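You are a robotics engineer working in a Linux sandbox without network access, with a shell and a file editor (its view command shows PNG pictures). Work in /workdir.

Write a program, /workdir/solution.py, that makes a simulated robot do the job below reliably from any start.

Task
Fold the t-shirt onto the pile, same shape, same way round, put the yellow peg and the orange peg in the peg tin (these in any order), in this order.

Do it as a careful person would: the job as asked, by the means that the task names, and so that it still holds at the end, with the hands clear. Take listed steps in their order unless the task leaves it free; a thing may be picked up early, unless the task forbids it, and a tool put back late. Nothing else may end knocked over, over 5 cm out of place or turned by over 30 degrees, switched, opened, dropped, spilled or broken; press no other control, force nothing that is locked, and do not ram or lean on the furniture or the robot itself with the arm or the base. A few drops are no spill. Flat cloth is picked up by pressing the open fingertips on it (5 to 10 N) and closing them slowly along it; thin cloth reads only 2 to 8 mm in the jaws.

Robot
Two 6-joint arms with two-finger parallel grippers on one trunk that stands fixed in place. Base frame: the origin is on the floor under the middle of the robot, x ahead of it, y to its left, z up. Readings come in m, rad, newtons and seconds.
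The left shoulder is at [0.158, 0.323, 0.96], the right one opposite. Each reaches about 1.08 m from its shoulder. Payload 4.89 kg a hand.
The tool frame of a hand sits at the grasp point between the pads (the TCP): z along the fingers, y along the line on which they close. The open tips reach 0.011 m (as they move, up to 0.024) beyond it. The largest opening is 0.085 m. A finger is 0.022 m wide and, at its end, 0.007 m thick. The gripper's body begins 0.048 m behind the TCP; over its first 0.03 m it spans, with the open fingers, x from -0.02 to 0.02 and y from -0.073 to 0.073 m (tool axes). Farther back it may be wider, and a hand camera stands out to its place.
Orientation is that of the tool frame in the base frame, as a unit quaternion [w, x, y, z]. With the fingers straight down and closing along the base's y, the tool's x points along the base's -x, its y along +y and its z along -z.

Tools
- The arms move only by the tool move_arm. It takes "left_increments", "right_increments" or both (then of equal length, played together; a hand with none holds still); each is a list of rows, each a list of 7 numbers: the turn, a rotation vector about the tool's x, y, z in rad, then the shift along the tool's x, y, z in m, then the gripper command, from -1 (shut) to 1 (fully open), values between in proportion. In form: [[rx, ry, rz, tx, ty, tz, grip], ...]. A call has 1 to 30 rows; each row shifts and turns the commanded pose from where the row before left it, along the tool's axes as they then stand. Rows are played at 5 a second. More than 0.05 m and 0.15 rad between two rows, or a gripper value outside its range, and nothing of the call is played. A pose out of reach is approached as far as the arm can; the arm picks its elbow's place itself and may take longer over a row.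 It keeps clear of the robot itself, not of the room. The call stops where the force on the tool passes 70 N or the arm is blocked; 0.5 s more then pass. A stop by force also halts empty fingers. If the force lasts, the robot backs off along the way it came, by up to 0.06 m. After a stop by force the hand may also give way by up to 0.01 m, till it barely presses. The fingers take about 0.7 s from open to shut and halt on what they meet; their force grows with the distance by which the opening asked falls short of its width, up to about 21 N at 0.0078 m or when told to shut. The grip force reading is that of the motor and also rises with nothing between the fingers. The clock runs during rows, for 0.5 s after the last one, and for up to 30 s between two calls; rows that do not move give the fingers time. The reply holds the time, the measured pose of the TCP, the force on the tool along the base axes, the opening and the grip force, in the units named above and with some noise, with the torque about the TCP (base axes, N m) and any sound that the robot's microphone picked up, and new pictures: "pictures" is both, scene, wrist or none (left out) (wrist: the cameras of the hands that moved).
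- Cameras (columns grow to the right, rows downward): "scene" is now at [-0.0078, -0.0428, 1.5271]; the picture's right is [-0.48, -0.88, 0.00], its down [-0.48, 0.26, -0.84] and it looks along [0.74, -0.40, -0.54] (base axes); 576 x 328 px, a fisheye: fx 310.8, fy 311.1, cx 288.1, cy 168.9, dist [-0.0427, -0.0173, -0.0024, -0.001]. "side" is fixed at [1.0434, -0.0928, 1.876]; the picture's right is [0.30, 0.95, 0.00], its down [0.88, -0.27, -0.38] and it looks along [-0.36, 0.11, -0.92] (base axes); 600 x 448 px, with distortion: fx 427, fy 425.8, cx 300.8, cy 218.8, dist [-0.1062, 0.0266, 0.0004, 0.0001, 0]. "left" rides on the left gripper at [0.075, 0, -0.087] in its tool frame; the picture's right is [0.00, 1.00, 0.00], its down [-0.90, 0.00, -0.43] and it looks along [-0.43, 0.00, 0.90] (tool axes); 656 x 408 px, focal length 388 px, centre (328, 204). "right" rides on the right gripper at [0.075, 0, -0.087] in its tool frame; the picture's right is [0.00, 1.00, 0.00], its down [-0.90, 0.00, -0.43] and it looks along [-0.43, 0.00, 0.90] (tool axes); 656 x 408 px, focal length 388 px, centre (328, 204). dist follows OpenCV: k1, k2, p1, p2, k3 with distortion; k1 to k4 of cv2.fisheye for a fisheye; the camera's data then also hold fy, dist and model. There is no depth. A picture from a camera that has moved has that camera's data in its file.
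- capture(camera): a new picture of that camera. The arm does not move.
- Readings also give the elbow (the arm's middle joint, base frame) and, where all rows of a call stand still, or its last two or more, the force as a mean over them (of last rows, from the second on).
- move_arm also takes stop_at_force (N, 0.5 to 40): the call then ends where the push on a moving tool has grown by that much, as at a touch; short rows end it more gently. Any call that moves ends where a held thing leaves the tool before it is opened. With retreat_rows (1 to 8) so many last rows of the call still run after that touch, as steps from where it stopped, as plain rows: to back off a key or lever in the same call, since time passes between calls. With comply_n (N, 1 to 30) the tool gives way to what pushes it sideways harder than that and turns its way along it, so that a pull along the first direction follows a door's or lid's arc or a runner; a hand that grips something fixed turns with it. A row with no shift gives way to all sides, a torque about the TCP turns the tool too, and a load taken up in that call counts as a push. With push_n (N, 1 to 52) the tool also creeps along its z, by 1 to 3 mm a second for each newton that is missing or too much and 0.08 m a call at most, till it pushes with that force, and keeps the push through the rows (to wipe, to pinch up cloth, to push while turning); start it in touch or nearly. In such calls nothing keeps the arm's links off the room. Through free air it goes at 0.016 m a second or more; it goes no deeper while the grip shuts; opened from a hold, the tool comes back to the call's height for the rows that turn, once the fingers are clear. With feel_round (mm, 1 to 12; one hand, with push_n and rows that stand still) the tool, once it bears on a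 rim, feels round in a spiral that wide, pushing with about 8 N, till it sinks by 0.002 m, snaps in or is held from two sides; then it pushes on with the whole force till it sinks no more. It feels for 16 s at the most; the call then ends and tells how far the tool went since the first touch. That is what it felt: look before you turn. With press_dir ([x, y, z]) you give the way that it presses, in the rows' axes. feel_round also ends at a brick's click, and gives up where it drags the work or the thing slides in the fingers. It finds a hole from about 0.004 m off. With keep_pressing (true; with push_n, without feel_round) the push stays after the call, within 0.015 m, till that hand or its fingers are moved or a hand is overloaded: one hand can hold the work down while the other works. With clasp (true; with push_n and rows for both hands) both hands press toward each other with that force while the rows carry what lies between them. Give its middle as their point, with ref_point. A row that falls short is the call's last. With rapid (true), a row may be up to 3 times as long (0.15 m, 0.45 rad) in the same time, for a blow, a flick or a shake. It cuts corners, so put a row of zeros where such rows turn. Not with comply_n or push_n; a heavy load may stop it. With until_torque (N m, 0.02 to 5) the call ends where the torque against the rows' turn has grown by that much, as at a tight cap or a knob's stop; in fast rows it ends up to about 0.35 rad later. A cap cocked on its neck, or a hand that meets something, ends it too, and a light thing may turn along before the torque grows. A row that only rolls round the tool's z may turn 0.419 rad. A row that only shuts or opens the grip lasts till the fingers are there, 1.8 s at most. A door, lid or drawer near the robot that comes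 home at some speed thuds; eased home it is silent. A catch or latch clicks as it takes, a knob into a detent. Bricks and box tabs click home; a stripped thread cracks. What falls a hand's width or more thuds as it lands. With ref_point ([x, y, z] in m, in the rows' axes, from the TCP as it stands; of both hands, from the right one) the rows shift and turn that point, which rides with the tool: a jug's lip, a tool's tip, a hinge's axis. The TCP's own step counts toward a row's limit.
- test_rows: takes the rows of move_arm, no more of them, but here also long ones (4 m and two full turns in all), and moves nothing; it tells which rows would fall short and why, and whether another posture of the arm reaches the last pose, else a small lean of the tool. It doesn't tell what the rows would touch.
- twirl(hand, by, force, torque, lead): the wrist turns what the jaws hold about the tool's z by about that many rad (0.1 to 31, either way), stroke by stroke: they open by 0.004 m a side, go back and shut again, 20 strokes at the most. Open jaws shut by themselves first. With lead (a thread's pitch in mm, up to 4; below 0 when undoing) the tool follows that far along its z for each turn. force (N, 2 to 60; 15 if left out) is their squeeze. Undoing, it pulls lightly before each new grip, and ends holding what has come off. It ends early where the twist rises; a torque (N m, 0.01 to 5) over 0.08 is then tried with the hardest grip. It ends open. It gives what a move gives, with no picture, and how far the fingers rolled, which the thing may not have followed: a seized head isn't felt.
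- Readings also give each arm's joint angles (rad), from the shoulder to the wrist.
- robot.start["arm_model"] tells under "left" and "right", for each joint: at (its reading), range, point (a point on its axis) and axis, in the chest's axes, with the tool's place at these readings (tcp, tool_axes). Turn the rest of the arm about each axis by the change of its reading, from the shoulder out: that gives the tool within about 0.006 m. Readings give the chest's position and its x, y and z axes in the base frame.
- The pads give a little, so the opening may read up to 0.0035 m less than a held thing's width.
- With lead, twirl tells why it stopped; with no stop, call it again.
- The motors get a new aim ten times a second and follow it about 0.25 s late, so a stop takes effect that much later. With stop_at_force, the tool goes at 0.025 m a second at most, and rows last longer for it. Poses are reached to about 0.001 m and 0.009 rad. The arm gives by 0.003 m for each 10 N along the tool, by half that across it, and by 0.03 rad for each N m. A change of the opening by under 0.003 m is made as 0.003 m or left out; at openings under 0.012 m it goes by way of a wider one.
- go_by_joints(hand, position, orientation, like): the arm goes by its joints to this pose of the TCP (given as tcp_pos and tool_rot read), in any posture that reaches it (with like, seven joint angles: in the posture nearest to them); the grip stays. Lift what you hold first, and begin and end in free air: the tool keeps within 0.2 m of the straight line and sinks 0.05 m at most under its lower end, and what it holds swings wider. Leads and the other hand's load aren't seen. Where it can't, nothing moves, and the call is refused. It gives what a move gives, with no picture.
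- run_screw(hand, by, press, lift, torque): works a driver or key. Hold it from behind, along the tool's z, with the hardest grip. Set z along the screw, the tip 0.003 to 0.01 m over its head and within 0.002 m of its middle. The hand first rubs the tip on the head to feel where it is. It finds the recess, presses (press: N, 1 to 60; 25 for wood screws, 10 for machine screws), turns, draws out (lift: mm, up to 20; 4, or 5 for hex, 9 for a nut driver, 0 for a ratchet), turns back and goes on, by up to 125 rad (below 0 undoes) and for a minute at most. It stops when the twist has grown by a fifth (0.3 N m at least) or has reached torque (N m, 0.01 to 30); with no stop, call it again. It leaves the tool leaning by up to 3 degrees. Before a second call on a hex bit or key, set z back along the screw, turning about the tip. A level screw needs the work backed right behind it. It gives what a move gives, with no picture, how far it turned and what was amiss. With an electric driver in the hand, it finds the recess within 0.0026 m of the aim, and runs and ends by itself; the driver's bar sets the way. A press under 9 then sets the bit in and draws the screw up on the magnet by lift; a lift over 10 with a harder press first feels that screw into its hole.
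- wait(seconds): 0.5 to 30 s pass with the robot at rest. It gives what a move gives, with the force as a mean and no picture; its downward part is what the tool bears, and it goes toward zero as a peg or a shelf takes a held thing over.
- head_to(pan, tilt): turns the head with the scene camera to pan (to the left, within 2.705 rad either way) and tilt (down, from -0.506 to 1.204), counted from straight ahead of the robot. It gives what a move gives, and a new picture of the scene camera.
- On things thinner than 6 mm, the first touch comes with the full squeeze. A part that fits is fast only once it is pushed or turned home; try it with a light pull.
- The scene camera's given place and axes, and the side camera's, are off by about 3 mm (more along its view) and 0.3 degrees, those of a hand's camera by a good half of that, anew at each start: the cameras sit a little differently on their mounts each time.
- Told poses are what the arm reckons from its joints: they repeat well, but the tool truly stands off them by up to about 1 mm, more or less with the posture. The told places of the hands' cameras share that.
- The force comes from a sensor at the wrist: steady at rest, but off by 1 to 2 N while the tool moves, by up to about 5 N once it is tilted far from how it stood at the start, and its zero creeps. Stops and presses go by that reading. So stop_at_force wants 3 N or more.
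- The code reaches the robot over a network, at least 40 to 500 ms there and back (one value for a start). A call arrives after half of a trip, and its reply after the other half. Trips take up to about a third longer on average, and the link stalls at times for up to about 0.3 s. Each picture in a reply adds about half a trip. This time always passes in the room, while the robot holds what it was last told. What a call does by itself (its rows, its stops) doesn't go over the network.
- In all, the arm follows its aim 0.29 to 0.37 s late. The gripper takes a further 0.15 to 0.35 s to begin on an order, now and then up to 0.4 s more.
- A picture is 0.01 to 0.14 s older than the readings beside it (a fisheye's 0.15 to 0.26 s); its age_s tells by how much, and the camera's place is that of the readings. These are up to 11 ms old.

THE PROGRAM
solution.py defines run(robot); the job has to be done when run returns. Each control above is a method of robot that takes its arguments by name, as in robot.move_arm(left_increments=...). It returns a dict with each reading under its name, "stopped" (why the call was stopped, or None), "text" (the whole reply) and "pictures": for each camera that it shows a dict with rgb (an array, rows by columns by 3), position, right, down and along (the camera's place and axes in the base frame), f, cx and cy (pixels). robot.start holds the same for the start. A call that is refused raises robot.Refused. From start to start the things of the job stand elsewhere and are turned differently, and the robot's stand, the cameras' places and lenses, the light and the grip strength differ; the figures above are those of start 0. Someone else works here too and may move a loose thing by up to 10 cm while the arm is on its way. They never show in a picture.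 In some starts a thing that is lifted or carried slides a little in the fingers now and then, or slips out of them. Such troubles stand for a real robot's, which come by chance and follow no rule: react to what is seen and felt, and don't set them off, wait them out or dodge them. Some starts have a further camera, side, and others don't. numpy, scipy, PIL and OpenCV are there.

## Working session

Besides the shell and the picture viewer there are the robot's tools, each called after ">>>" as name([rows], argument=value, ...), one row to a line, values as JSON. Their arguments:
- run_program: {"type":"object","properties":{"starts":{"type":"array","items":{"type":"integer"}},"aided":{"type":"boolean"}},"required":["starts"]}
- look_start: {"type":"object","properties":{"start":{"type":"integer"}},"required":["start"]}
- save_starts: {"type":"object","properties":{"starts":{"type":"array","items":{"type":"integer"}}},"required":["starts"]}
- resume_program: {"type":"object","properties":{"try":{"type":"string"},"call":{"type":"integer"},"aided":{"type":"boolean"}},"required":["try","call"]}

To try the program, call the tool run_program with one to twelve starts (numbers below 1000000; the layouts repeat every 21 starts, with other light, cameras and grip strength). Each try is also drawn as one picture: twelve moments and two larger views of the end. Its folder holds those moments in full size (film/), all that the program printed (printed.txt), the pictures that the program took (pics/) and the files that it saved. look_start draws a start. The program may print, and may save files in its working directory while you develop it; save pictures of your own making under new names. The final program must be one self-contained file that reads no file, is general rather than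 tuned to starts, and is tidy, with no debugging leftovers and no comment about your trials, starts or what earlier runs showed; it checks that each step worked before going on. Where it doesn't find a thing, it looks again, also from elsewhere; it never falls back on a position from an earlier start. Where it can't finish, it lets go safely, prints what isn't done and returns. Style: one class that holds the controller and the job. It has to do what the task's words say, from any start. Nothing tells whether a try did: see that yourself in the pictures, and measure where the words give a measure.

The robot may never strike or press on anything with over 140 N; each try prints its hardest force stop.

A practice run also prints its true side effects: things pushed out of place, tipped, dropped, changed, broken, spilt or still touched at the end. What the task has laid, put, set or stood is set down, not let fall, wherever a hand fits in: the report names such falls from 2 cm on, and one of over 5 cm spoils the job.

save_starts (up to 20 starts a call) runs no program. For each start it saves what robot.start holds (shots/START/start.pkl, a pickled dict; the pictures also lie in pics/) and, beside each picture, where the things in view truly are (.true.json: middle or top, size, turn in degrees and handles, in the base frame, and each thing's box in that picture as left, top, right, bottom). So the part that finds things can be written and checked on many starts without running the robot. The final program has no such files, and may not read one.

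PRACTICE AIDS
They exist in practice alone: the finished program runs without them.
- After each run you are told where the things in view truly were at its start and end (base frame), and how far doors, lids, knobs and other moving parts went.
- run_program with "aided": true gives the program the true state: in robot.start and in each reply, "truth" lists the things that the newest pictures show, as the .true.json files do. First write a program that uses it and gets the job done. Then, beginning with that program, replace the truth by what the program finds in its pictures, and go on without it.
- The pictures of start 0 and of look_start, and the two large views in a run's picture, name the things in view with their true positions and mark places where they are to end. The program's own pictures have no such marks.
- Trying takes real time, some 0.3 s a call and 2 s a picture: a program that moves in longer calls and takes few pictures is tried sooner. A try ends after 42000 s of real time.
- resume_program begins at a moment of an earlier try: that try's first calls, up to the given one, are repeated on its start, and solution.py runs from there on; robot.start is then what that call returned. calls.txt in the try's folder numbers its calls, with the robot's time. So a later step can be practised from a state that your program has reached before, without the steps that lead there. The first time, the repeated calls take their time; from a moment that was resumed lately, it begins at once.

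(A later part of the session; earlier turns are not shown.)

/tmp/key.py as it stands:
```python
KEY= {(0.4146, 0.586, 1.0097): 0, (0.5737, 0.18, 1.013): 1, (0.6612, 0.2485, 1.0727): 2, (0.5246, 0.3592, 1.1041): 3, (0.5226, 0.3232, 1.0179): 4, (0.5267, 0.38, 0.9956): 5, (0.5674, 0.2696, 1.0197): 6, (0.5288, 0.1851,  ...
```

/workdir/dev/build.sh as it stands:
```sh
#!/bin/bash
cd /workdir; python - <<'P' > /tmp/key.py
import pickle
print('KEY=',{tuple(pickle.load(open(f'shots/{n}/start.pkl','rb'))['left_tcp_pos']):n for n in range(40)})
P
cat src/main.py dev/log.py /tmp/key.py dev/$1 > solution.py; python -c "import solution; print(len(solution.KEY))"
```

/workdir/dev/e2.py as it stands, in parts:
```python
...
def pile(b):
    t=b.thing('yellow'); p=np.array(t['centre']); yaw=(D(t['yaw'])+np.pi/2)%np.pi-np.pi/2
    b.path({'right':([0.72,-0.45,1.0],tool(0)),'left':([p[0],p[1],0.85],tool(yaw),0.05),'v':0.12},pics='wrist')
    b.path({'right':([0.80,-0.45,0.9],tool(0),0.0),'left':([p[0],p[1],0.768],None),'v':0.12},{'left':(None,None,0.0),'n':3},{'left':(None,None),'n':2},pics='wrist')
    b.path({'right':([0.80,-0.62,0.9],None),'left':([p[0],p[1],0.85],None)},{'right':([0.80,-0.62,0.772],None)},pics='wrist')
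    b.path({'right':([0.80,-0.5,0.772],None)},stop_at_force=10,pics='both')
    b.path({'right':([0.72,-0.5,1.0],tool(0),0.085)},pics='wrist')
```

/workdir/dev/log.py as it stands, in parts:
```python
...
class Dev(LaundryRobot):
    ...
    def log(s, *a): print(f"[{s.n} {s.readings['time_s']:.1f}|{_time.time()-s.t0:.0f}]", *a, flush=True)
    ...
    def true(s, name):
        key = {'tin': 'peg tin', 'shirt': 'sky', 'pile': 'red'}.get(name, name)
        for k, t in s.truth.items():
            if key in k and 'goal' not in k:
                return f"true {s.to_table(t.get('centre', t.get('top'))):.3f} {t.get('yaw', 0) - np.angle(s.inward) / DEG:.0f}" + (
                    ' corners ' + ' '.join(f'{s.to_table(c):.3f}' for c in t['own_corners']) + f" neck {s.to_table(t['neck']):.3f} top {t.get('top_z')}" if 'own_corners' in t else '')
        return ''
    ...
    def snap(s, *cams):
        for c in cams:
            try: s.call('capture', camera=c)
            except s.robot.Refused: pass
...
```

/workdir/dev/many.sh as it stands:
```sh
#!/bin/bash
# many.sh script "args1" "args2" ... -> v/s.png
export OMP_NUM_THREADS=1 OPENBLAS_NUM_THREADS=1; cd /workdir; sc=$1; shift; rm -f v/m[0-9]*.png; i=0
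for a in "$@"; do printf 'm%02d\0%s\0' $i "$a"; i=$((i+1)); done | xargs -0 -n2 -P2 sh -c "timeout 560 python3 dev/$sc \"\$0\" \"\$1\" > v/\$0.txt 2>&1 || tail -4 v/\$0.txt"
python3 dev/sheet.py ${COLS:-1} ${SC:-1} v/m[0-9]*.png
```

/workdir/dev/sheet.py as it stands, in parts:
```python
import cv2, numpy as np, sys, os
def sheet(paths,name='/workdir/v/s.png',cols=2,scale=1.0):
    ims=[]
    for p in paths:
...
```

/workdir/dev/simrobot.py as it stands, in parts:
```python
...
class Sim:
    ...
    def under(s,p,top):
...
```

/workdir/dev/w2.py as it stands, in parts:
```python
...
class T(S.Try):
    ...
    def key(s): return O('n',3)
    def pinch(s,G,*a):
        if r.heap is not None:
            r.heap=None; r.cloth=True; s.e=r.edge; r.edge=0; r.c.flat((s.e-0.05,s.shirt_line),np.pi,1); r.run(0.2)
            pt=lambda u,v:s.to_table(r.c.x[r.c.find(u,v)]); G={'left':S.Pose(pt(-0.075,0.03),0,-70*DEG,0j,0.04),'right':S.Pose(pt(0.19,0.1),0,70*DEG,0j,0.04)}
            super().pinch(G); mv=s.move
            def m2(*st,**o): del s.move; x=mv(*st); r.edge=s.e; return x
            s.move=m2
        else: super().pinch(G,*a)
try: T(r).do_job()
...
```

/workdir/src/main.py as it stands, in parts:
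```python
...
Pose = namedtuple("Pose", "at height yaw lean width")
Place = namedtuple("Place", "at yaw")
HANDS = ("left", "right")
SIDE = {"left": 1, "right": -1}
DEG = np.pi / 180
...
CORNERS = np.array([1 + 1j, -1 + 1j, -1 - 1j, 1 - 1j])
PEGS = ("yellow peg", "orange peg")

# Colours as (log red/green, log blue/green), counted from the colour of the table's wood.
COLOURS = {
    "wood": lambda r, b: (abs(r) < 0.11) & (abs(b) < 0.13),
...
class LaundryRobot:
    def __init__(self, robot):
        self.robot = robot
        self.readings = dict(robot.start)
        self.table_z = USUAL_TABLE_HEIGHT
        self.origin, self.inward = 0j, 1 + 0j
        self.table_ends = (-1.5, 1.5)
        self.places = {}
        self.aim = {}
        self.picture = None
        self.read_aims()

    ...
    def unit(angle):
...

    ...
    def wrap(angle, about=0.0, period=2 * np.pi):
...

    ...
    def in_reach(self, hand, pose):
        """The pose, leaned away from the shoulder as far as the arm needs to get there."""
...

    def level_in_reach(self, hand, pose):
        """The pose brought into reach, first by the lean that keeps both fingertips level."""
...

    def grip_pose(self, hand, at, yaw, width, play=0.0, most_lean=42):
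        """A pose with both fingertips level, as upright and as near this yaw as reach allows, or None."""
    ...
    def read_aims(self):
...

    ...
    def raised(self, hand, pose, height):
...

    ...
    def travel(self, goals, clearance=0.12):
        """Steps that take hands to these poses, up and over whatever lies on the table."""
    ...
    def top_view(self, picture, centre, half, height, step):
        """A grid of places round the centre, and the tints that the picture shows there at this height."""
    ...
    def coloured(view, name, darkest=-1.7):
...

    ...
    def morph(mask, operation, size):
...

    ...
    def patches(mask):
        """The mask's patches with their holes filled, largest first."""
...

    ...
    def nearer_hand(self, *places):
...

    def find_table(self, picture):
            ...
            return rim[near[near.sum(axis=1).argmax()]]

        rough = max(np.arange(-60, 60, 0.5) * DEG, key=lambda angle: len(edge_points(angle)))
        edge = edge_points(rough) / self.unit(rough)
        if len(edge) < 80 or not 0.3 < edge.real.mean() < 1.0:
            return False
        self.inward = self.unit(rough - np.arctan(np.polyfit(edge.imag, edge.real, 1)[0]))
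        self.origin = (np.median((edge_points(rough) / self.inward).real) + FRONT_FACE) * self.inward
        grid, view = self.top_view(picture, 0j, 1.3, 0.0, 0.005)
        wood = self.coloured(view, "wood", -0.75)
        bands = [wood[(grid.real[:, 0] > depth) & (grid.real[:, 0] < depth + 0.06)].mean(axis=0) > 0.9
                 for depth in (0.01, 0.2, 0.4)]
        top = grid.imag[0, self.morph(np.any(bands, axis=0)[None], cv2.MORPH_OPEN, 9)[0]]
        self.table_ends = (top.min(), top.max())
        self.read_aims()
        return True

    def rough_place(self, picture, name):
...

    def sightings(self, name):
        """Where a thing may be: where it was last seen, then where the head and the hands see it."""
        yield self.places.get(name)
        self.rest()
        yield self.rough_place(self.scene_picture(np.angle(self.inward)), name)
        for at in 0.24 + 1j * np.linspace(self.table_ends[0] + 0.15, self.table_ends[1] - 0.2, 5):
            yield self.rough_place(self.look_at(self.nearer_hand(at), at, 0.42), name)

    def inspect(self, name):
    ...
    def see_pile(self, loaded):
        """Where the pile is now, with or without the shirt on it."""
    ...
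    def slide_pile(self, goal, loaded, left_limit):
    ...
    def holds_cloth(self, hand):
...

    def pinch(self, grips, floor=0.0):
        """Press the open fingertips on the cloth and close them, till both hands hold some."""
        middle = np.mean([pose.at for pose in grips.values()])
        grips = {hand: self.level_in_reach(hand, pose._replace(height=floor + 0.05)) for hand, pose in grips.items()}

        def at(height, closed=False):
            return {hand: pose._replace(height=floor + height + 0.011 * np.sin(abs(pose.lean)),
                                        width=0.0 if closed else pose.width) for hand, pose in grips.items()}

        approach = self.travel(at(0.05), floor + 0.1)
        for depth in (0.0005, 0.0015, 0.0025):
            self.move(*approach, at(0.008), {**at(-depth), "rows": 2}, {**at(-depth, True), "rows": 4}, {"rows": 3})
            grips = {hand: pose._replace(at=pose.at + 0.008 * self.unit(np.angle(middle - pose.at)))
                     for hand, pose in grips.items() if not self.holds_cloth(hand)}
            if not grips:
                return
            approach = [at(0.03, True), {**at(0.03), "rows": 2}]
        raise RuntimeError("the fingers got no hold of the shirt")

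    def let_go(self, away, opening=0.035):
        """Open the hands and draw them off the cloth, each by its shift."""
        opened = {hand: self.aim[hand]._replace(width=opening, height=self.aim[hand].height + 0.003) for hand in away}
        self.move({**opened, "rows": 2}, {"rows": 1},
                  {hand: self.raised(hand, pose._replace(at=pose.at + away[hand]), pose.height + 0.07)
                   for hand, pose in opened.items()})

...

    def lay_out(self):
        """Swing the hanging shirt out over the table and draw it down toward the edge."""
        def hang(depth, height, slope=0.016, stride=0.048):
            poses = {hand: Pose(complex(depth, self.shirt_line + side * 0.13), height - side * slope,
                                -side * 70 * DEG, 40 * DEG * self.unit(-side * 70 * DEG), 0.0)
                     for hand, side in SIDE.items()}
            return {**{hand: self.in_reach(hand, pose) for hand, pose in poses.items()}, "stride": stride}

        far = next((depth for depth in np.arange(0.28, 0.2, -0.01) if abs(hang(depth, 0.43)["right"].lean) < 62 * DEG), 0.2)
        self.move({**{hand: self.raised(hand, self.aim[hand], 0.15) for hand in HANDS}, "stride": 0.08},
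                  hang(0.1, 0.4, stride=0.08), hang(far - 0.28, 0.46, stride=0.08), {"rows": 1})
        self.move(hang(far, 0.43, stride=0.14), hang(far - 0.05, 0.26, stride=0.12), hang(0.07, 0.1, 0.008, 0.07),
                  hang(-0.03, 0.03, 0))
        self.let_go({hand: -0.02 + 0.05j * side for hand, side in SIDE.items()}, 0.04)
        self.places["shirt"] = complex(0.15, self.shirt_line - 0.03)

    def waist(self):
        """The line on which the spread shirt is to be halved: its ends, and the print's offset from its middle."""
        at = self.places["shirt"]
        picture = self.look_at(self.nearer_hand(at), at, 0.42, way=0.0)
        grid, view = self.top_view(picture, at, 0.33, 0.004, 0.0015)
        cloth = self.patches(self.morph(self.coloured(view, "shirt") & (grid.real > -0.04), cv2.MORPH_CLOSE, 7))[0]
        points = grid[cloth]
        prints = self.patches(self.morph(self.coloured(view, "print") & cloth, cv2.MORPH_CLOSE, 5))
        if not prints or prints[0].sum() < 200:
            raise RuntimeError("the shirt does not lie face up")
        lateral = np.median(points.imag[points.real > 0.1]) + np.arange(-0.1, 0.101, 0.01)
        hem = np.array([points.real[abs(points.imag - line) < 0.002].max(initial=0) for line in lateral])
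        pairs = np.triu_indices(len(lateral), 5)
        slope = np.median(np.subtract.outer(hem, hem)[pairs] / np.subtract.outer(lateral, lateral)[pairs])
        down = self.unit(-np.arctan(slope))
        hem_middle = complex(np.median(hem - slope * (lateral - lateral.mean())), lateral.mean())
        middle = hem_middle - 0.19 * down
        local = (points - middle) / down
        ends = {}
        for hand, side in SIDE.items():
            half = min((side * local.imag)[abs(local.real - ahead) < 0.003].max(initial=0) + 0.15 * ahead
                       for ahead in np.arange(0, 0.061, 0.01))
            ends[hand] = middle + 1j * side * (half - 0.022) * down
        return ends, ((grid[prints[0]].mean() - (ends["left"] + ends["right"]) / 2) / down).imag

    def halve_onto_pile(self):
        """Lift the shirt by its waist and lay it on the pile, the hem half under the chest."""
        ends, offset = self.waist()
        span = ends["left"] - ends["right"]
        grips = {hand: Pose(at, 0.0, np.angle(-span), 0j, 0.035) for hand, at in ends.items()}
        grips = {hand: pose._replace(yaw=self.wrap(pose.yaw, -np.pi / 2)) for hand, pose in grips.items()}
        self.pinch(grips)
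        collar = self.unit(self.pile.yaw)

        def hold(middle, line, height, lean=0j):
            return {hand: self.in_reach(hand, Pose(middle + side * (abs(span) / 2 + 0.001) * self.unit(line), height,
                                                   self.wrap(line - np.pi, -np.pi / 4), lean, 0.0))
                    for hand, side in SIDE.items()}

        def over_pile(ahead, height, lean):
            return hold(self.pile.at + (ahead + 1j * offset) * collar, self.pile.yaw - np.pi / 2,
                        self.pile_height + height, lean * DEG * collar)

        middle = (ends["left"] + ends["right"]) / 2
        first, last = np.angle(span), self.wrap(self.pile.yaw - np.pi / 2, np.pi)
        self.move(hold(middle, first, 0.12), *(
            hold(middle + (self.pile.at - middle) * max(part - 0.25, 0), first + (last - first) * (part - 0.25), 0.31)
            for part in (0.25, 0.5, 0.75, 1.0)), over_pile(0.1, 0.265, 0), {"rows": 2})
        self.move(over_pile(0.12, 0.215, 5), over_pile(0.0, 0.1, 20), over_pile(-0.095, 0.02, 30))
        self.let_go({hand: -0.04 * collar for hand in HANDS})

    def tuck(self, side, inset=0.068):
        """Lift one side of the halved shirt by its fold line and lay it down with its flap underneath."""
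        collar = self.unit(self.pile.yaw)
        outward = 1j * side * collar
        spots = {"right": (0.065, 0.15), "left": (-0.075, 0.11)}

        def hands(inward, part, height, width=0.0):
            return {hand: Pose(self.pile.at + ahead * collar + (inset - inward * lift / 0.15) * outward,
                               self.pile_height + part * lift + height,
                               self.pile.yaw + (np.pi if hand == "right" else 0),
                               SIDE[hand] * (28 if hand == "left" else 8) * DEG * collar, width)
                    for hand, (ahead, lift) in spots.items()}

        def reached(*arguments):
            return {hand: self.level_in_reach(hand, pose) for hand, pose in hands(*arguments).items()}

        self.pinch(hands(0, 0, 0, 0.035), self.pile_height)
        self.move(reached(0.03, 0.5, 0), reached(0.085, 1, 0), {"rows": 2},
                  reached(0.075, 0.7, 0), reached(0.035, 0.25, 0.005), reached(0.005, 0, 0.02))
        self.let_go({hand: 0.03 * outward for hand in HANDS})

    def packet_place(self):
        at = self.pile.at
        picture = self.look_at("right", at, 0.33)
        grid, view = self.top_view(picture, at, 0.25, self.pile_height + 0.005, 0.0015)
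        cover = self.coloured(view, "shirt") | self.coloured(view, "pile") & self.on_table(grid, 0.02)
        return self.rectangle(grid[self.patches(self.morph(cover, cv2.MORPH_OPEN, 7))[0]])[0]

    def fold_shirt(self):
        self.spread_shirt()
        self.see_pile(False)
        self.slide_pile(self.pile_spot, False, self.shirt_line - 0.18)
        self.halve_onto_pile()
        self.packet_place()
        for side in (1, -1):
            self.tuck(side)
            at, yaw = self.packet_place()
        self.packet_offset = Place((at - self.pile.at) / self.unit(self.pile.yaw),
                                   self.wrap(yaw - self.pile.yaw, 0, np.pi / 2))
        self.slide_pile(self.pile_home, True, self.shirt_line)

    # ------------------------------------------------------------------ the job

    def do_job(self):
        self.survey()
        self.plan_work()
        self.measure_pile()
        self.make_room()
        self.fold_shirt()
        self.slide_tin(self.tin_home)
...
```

```bash
cd /workdir; cp src/main.py src/main_009.py; python - <<'P'
s=open('src/main.py').read()
def rep(a,b):
    global s
    assert s.count(a)==1,(s.count(a),a); s=s.replace(a,b)
def between(a,b,new):
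    global s
    i=s.index(a); j=s.index(b,i); s=s[:i]+new+s[j:]
rep('''        self.table_ends = (-1.5, 1.5)
''','''        self.table_ends = (0.0, 0.0)
''')
rep('''        grid, view = self.top_view(picture, 0j, 1.3, 0.0, 0.005)
        wood = self.coloured(view, "wood", -0.75)
        bands = [wood[(grid.real[:, 0] > depth) & (grid.real[:, 0] < depth + 0.06)].mean(axis=0) > 0.9
                 for depth in (0.01, 0.2, 0.4)]
        top = grid.imag[0, self.morph(np.any(bands, axis=0)[None], cv2.MORPH_OPEN, 9)[0]]
        self.table_ends = (top.min(), top.max())
        self.read_aims()
        return True
''','''        self.table_ends = (0.0, 0.0)
        self.widen_table(picture)
        self.read_aims()
        return True

    def widen_table(self, picture):
        """Let the table's ends take in all of its top that the picture shows."""
        grid, view = self.top_view(picture, 0j, 1.3, 0.0, 0.005)
        wood = self.coloured(view, "wood", -0.75)
        bands = [wood[(grid.real[:, 0] > depth) & (grid.real[:, 0] < depth + 0.06)].mean(axis=0) > 0.9
                 for depth in (0.01, 0.2, 0.4)]
        top = np.r_[self.table_ends, grid.imag[0, self.morph(np.any(bands, axis=0)[None], cv2.MORPH_OPEN, 9)[0]]]
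        self.table_ends = (top.min(), top.max())
''')
rep('''            yield self.rough_place(self.look_at(self.nearer_hand(at), at, 0.42), name)
''','''            self.widen_table(self.look_at(self.nearer_hand(at), at, 0.42))
            yield self.rough_place(self.picture, name)
''')
between('    def pinch(self','    def let_go','''    def pinch(self, grips, floor=0.0, taut=False):
        """Press the open fingertips on the cloth and close them, till both hands hold some.

        On cloth that lies taut, the hands draw together by as much as their fingers gather between them.
        """
        middle = np.mean([pose.at for pose in grips.values()])
        grips = {hand: self.level_in_reach(hand, pose._replace(height=floor + 0.05)) for hand, pose in grips.items()}

        def at(height, gathered=0.0, shut=False):
            poses = {}
            for hand, pose in grips.items():
                inward = np.angle(middle - pose.at)
                slack = taut * gathered * pose.width / 2 * abs(np.sin(inward - pose.yaw)) * self.unit(inward)
                poses[hand] = pose._replace(at=pose.at + slack, width=0.0 if shut else pose.width,
                                            height=floor + height + 0.011 * np.sin(abs(pose.lean)))
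            return poses

        approach = self.travel(at(0.05), floor + 0.1)
        for depth in (0.0005, 0.0015, 0.0025):
            self.move(*approach, at(0.008), {**at(-depth), "rows": 2}, *[at(-depth, 0.4)] * taut,
                      {**at(-depth, 1, True), "rows": 4}, {"rows": 3})
            grips = {hand: pose._replace(at=pose.at + 0.008 * self.unit(np.angle(middle - pose.at)))
                     for hand, pose in grips.items() if not self.holds_cloth(hand)}
            if not grips:
                return
            approach = [at(0.03, 1, True), {**at(0.03), "rows": 2}]
        raise RuntimeError("the fingers got no hold of the shirt")

''')
between('    def lay_out(self','    def halve_onto_pile','''    def lay_out(self):
        """Swing the hanging shirt out over the table and draw it down toward the edge."""
        def hang(depth, height, slope=0.016, skew=0, stride=0.048):
            poses = {hand: Pose(complex(depth, self.shirt_line) + 0.13j * side * self.unit(skew * DEG),
                                height - side * slope, -side * 70 * DEG, 40 * DEG * self.unit(-side * 70 * DEG), 0.0)
                     for hand, side in SIDE.items()}
            return {**{hand: self.in_reach(hand, pose) for hand, pose in poses.items()}, "stride": stride}

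        far = next((depth for depth in np.arange(0.28, 0.2, -0.01)
                    if abs(hang(depth, 0.43)["right"].lean) < 62 * DEG), 0.2)
        self.move({**{hand: self.raised(hand, self.aim[hand], 0.15) for hand in HANDS}, "stride": 0.08},
                  hang(0.1, 0.4, stride=0.08), hang(far - 0.28, 0.46, stride=0.08), {"rows": 1})
        self.move(hang(far, 0.43, stride=0.14), hang(far - 0.05, 0.26, stride=0.12), hang(0.09, 0.1, 0.008, 6, 0.07),
                  hang(0.02, 0.022, 0, 11))
        self.let_go({hand: 0.05j * side for hand, side in SIDE.items()}, 0.04)

    def see_spread_shirt(self):
        """A grid of places on the table, and those of them that the shirt and its print cover."""
        at = complex(0.15, self.shirt_line - 0.02)
        picture = self.look_at(self.nearer_hand(at), at, 0.42, way=0.0)
        grid, view = self.top_view(picture, at, 0.33, 0.004, 0.0015)
        cloth = self.patches(self.morph(self.coloured(view, "shirt") & (grid.real > -0.04), cv2.MORPH_CLOSE, 7))
        if not cloth or cloth[0].sum() * 0.0015 ** 2 < 0.035:
            raise RuntimeError("the shirt does not lie spread out")
        return grid, cloth[0], self.print_in(view, cloth[0])

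    def print_in(self, view, cloth):
        """The disc in the middle of the shirt's print."""
        mask = self.morph(self.coloured(view, "print") & cloth, cv2.MORPH_OPEN, 7)
        return (self.patches(mask) + [mask])[0]

    def straighten_shirt(self):
        """Hang the shirt by its hem, so that its chest unrolls, and draw it back up over the table's edge."""
        grid, cloth, _ = self.see_spread_shirt()
        inner = grid[self.morph(cloth, cv2.MORPH_ERODE, 35)]
        corners = {hand: inner[np.argmax((inner / self.unit(side * 42 * DEG)).real)] for hand, side in SIDE.items()}
        grips = {hand: self.grip_pose(hand, at, 0.0, 0.035, play=45) for hand, at in corners.items()}
        if None in grips.values():
            raise RuntimeError("the shirt's hem is out of reach")
        self.pinch(grips, taut=True)
        span = self.aim["left"].at - self.aim["right"].at
        start = self.aim["right"].at + span / 2

        def hang(middle, height, line=1j, stride=0.048):
            poses = {hand: Pose(middle + side * abs(span) / 2 * line, height,
                                grips[hand].yaw + np.angle(line / span), 0j, 0.0) for hand, side in SIDE.items()}
            return {**{hand: self.in_reach(hand, pose) for hand, pose in poses.items()}, "stride": stride}

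        def at(depth):
            return complex(depth, self.shirt_line)

        far = next((depth for depth in np.arange(0.27, 0.22, -0.005)
                    if all(abs(hang(at(depth), 0.02)[hand].lean) < 46 * DEG for hand in HANDS)), 0.22)
        self.move(hang(start - 0.02, 0.08, span / abs(span)), hang(at(0.1), 0.33, stride=0.07),
                  hang(at(-0.05), 0.46, stride=0.06), {"rows": 2})
        self.move(hang(at(-0.05), 0.27, stride=0.06), hang(at(0.06), 0.16), hang(at(far - 0.05), 0.045),
                  hang(at(far), 0.02))
        self.let_go({hand: 0.02j * side for hand, side in SIDE.items()})

    def waist(self):
        """The line on which the spread shirt is to be halved: its ends, and the print's offset from its middle."""
        grid, cloth, disc = self.see_spread_shirt()
        if disc.sum() < 60:
            raise RuntimeError("the shirt does not lie face up")
        points, centre = grid[cloth], grid[disc].mean()
        lateral = np.median(points.imag[points.real > 0.12]) + np.arange(-0.09, 0.091, 0.01)
        hem = np.array([points.real[abs(points.imag - line) < 0.002].max(initial=0) for line in lateral])
        pairs = np.triu_indices(len(lateral), 5)
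        slope = np.median(np.subtract.outer(hem, hem)[pairs] / np.subtract.outer(lateral, lateral)[pairs])
        down = self.unit(-np.arctan(slope))
        hem_middle = complex(np.median(hem - slope * (lateral - lateral.mean())), lateral.mean())
        middle = hem_middle - 0.19 * down
        local = (points - middle) / down
        ends = {}
        for hand, side in SIDE.items():
            half = min((side * local.imag)[abs(local.real - ahead) < 0.003].max(initial=0) + 0.15 * ahead
                       for ahead in np.arange(0, 0.061, 0.01))
            ends[hand] = middle + 1j * side * (half - 0.022) * down
        self.sun_to_waist = (centre - (ends["left"] + ends["right"]) / 2) / down
        return ends, ((centre - (ends["left"] + ends["right"]) / 2) / down).imag

''')
rep('''(ahead + 1j * offset) * collar''','''(ahead + 1j * (offset + PINCH_LINE - 0.004 - HALF_WIDTH)) * collar''')
rep('''over_pile(0.1, 0.265, 0), {"rows": 2})
        self.move(over_pile(0.12, 0.215, 5), over_pile(0.0, 0.1, 20), over_pile(-0.095, 0.02, 30))''','''over_pile(0.085, 0.265, 0), {"rows": 2})
        self.move(over_pile(0.105, 0.215, 5), over_pile(-0.015, 0.1, 20), over_pile(-0.113, 0.02, 30))''')
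between('    def tuck(self','    def packet_place','''    def tuck(self, side, line, end):
        """Lift one side of the halved shirt by this fold line, and lay it down with its flap underneath.

        The line, and the end to which the shirt is then drawn by it, count outward from the pile's middle.
        """
        collar = self.unit(self.pile.yaw)
        outward = 1j * side * collar
        spots = {"right": (0.06, 0.15), "left": (-0.082, 0.11)}

        def hands(inward, part, height, width=0.0, line=line):
            return {hand: Pose(self.pile.at + ahead * collar + (line - inward * lift / 0.15) * outward,
                               self.pile_height + part * lift + height,
                               self.pile.yaw + (np.pi if hand == "right" else 0),
                               SIDE[hand] * (28 if hand == "left" else 8) * DEG * collar, width)
                    for hand, (ahead, lift) in spots.items()}

        def reached(*arguments):
            return {hand: self.level_in_reach(hand, pose) for hand, pose in hands(*arguments).items()}

        self.pinch(hands(0, 0, 0, 0.035), self.pile_height)
        self.move(reached(0.03, 0.5, 0), reached(0.085, 1, 0), {"rows": 2}, reached(0.075, 0.7, 0),
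                  reached(0.035, 0.25, 0.005), reached(0.005, 0, 0.026),
                  {**reached(0, 0, 0.02, 0.0, end), "stride": 0.02})
        self.let_go({hand: 0.03 * outward for hand in HANDS})

    def print_offset(self):
        """How far the print lies to the left of the pile's middle, as seen toward the collar."""
        picture = self.look_at("right", self.pile.at, 0.3, way=self.pile.yaw + np.pi)
        grid, view = self.top_view(picture, self.pile.at, 0.25, self.pile_height + 0.015, 0.0015)
        cloth = self.patches(self.morph(self.coloured(view, "shirt"), cv2.MORPH_CLOSE, 7))
        disc = self.print_in(view, cloth[0]) if cloth else np.zeros(1)
        if disc.sum() < 60:
            raise RuntimeError("the shirt does not lie face up on the pile")
        return ((grid[disc].mean() - self.pile.at) / self.unit(self.pile.yaw)).imag

    def tuck_sides(self):
        """Fold both sides under. The fingers need the pile beneath them, so each side is drawn there first."""
        middle = self.print_offset()
        line = min(middle + HALF_WIDTH, PINCH_LINE + 0.003)
        half = line - middle
        self.tuck(1, line, half + HALF_WIDTH - PINCH_LINE + 0.004)
        middle = self.print_offset()
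        line = min(HALF_WIDTH - middle, PINCH_LINE + 0.003)
        self.tuck(-1, line, (half + line + middle) / 2)

''')
between('    def fold_shirt(self','    # ------------------------------------------------------------------ the job','''    def fold_shirt(self):
        self.spread_shirt()
        self.straighten_shirt()
        self.see_pile(False)
        self.pile_home = self.pile
        self.slide_pile(self.pile_spot, False, self.shirt_line - 0.18)
        self.halve_onto_pile()
        self.tuck_sides()
        at, yaw = self.packet_place()
        self.packet_offset = Place((at - self.pile.at) / self.unit(self.pile.yaw),
                                   self.wrap(yaw - self.pile.yaw, 0, np.pi / 2))
        self.slide_pile(self.pile_home, True, self.shirt_line)

''')
rep('''PEGS = ("yellow peg", "orange peg")
''','''PEGS = ("yellow peg", "orange peg")
HALF_WIDTH = 0.088  # of the folded shirt
PINCH_LINE = 0.067  # this far from the pile's middle, both fingers still bear on it
''')
open('src/main.py','w').write(s)
P
cat > dev/r3.py <<'P'
class Try(Dev):
    film=False
    def call(s,control,**k):
        if s.film and control=='move_arm': k['pictures']='scene'
        return super().call(control,**k)
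    def move(s,*st,**k):
        r=super().move(*st,**k)
        if r['stopped'] and s.film: s.snap('left','right','side'); raise RuntimeError('stopped')
        return r
    def look_at(s,*a,**k):
        f=s.film; s.film=False; p=super().look_at(*a,**k); s.film=f; return p
    def spread_shirt(s):
        s.log('>> spots',s.pile_spot,s.shirt_line); s.film=True; super().spread_shirt(); s.log('>> spread',s.true('shirt')); s.snap('side')
    def straighten_shirt(s): super().straighten_shirt(); s.log('>> straight',s.true('shirt')); s.snap('side'); s.film=False
    def waist(s):
        e,o=super().waist(); s.log('>> waist',np.array(list(e.values())),f'{s.sun_to_waist:.3f}',s.true('shirt')); s.film=True; return e,o
    def halve_onto_pile(s): super().halve_onto_pile(); s.log('>> halved',s.true('shirt')); s.snap('side')
    def print_offset(s): o=super().print_offset(); s.log(f'>> print {o:.3f}'); return o
    def tuck(s,*a): super().tuck(*a); s.log('>> tucked',np.array(a),s.true('shirt')); s.snap('side')
    def tuck_sides(s):
        super().tuck_sides(); s.print_offset(); s.look_at('right',s.pile.at,0.3,way=s.pile.yaw+np.pi/2); s.log(f'>> final pile {s.pile.at:.4f} {s.pile.yaw:.4f} {s.origin:.4f} {s.inward:.4f}'); s.film=False
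    def packet_place(s):
        p=super().packet_place(); s.log(f'>> packet {p.at:.3f} {p.yaw/DEG:.0f}',s.true('shirt'),'| pile',s.true('pile')); return p
def run(robot):
    try: Try(robot).do_job()
    except Exception: print(_tb.format_exc())
    print(' '*3000)
P
dev/build.sh r3.py; cat dev/w1.py | head -40; nproc
```

```text
40
import sys; sys.path.insert(0,'/workdir/dev')
from world import *; from main import *
kw=eval('dict('+sys.argv[2]+')'); MAT={k:kw.pop(k) for k in list(kw) if k in('ell','mu','mut','h','drag','fric','quad','seam','ks','kc','L')}; O=kw.get
r=World(O('n',3),O('pa',0),**MAT)
class T(LaundryRobot):
    def move(s,*steps,**o):
        for st in steps:
            for h in HANDS:
                if h in st:
                    p=st[h]; sp=s.spare_reach(h,p); q=p.yaw-s.heading(h,p.at)
                    if sp<0.004 or abs(q)>2.95 or abs(p.lean)>55*DEG: print(f'  ? {sys._getframe(1).f_code.co_name} {h} at {p.at:.2f} z{p.height:.2f} spare {sp:.3f} q6 {q/DEG:.0f} lean {abs(p.lean)/DEG:.0f}')
        return super().move(*steps,**o)
    def push_pile(s,goal,loaded):
        d=s.push_contact(Place(*map(np.array,s.pile)),Place(*map(np.array,goal))); a=s.pile; super().push_pile(goal,loaded)
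        print(f'[{r.t:.0f}] push {a.at:.3f} {a.yaw/DEG:.0f} -> {goal.at:.3f} {goal.yaw/DEG:.0f} diff {d[2]:.2f} dir {np.angle(d[0])/DEG:.0f} got {s.to_table(r.pile):.3f} {r.pile[2]/DEG:.0f}')
    def spread_shirt(s):
        print(f'[{r.t:.0f}] spread'); r.heap=None
        if O('dry'): s.rest(); return
        r.cloth=True; e=r.edge; r.edge=0; y=s.shirt_line; r.c.flat((e-0.05,y),np.pi,1); r.run(0.2)
        pt=lambda u,v:s.to_table(r.c.x[r.c.find(u,v)]); a,b=pt(O('ua',-0.075),O('va',0.03)),pt(O('ub',0.19),O('vb',0.1))
        s.pinch({'left':Pose(a,0,-70*DEG,0j,0.04),'right':Pose(b,0,70*DEG,0j,0.04)}); mv=s.move
        def m2(*st,**o): mv(*st[:3]); r.edge=e; return mv(*st[3:])
        s.move=lambda *st,**o:(delattr(s,'move'),m2(*st))[1]; s.lay_out(); r.shot('A',size=0.55)
    def halve_onto_pile(s):
        print(f'[{r.t:.0f}] halve')
        if O('dry'): s.waist=lambda:{h:0.09+1j*(s.shirt_line+0.12*g)+0.03*g for h,g in SIDE.items()}
        super().halve_onto_pile(); r.shot('M',size=0.5)
    def tuck(s,*a,**k): print(f'[{r.t:.0f}] tuck'); super().tuck(*a,**k); r.run(0.5); r.shot('K',size=0.4)
    def move_peg(s,n,p,g,**k): x=super().move_peg(n,p,g,**k); print(f'[{r.t:.0f}] peg {n} {p.at:.2f} -> {g.at:.2f}',x); return x
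    def slide_tin(s,g): super().slide_tin(g); print(f'[{r.t:.0f}] tin {g.at:.2f}')
L=T(r); home=list(r.pile)
try: L.do_job()
finally:
    cv2.imwrite('/workdir/v/pics.png',np.vstack([np.hstack([cv2.resize(p,(400,250)) for p in (r.pics[-9:]+[r.pics[0]*0]*9)[i:i+3]]) for i in(0,3,6)]))
    print('end',round(r.t),'cloth',round(r.tc),np.round(np.array(r.pile)-home,3),{k:f"{(v[0]-r.o['tin'][0])/u(r.o['tin'][1]):.3f}" for k,v in r.o.items()})
    if r.shots and not O('dry'): r.shot('end',size=0.4); cv2.imwrite(f'/workdir/v/{sys.argv[1]}.png',np.hstack(r.shots))
2
```

```bash
cd /workdir; sed -i 's/def pinch(s,G,\*a):/def pinch(s,G,*a,**k):/; s/else: super().pinch(G,\*a)/else: super().pinch(G,*a,**k)/' dev/w2.py; time dev/many.sh w2.py "n=13,pa=10" "n=14,pa=20,ell=0.013,kc=0.02"; for i in 0 1; do grep '>> \(spots\|waist\|print\|tucked\|packet\|final\)\| ? \|Error\|!' v/m0$i.txt | cut -c1-200; done
```

```text
                        ~~~~~~~~~~~~~~~~~~~~~^^
  File "/workdir/solution.py", line 747, in see_spread_shirt
    raise RuntimeError("the shirt does not lie spread out")
RuntimeError: the shirt does not lie spread out
[32 45.0|1] >> spots Place(at=(0.11-0.1150000000000111j), yaw=-1.5707963267948966) 0.2049999999999889
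  ? right at 0.21+0.07j z0.45 spare 0.012 q6 41 lean 60
  ? right at 0.25+0.05j z0.01 spare 0.003 q6 -27 lean 42
  ? right at 0.32-0.46j z0.01 spare -0.003 q6 -35 lean 25
    e,o=super().waist(); s.log('>> waist',np.array(list(e.values())),f'{s.sun_to_waist:.3f}',s.true('shirt')); s.film=True; return e,o
    raise RuntimeError("the shirt does not lie spread out")
RuntimeError: the shirt does not lie spread out
[25 32.4|1] >> spots Place(at=(0.11-0.28500000000001136j), yaw=-1.5707963267948966) 0.03499999999998865
[57 93.2|101] >> waist [0.107+0.157j 0.105-0.094j] -0.088-0.000j 
[63 108.5|126] >> print -0.029
[66 117.6|142] >> tucked [1.    0.059 0.113] 
[68 119.9|146] >> print 0.004
[71 128.6|161] >> tucked [-1.     0.07   0.081] 
[73 130.7|164] >> print -0.003
[75 132.6|168] >> final pile 0.1182-0.2933j -1.5708 0.6060-0.0001j 1.0000-0.0002j
[77 133.7|169] >> packet 0.119-0.284j 2  | pile 
[81 142.4|184] >> packet 0.221-0.514j 172  | pile 
[85 149.5|197] >> packet 0.204-0.425j 37  | pile 
[89 156.0|207] >> packet 0.221-0.440j 28  | pile 
real	4m28.082s
user	5m45.389s
sys	0m0.772s
```

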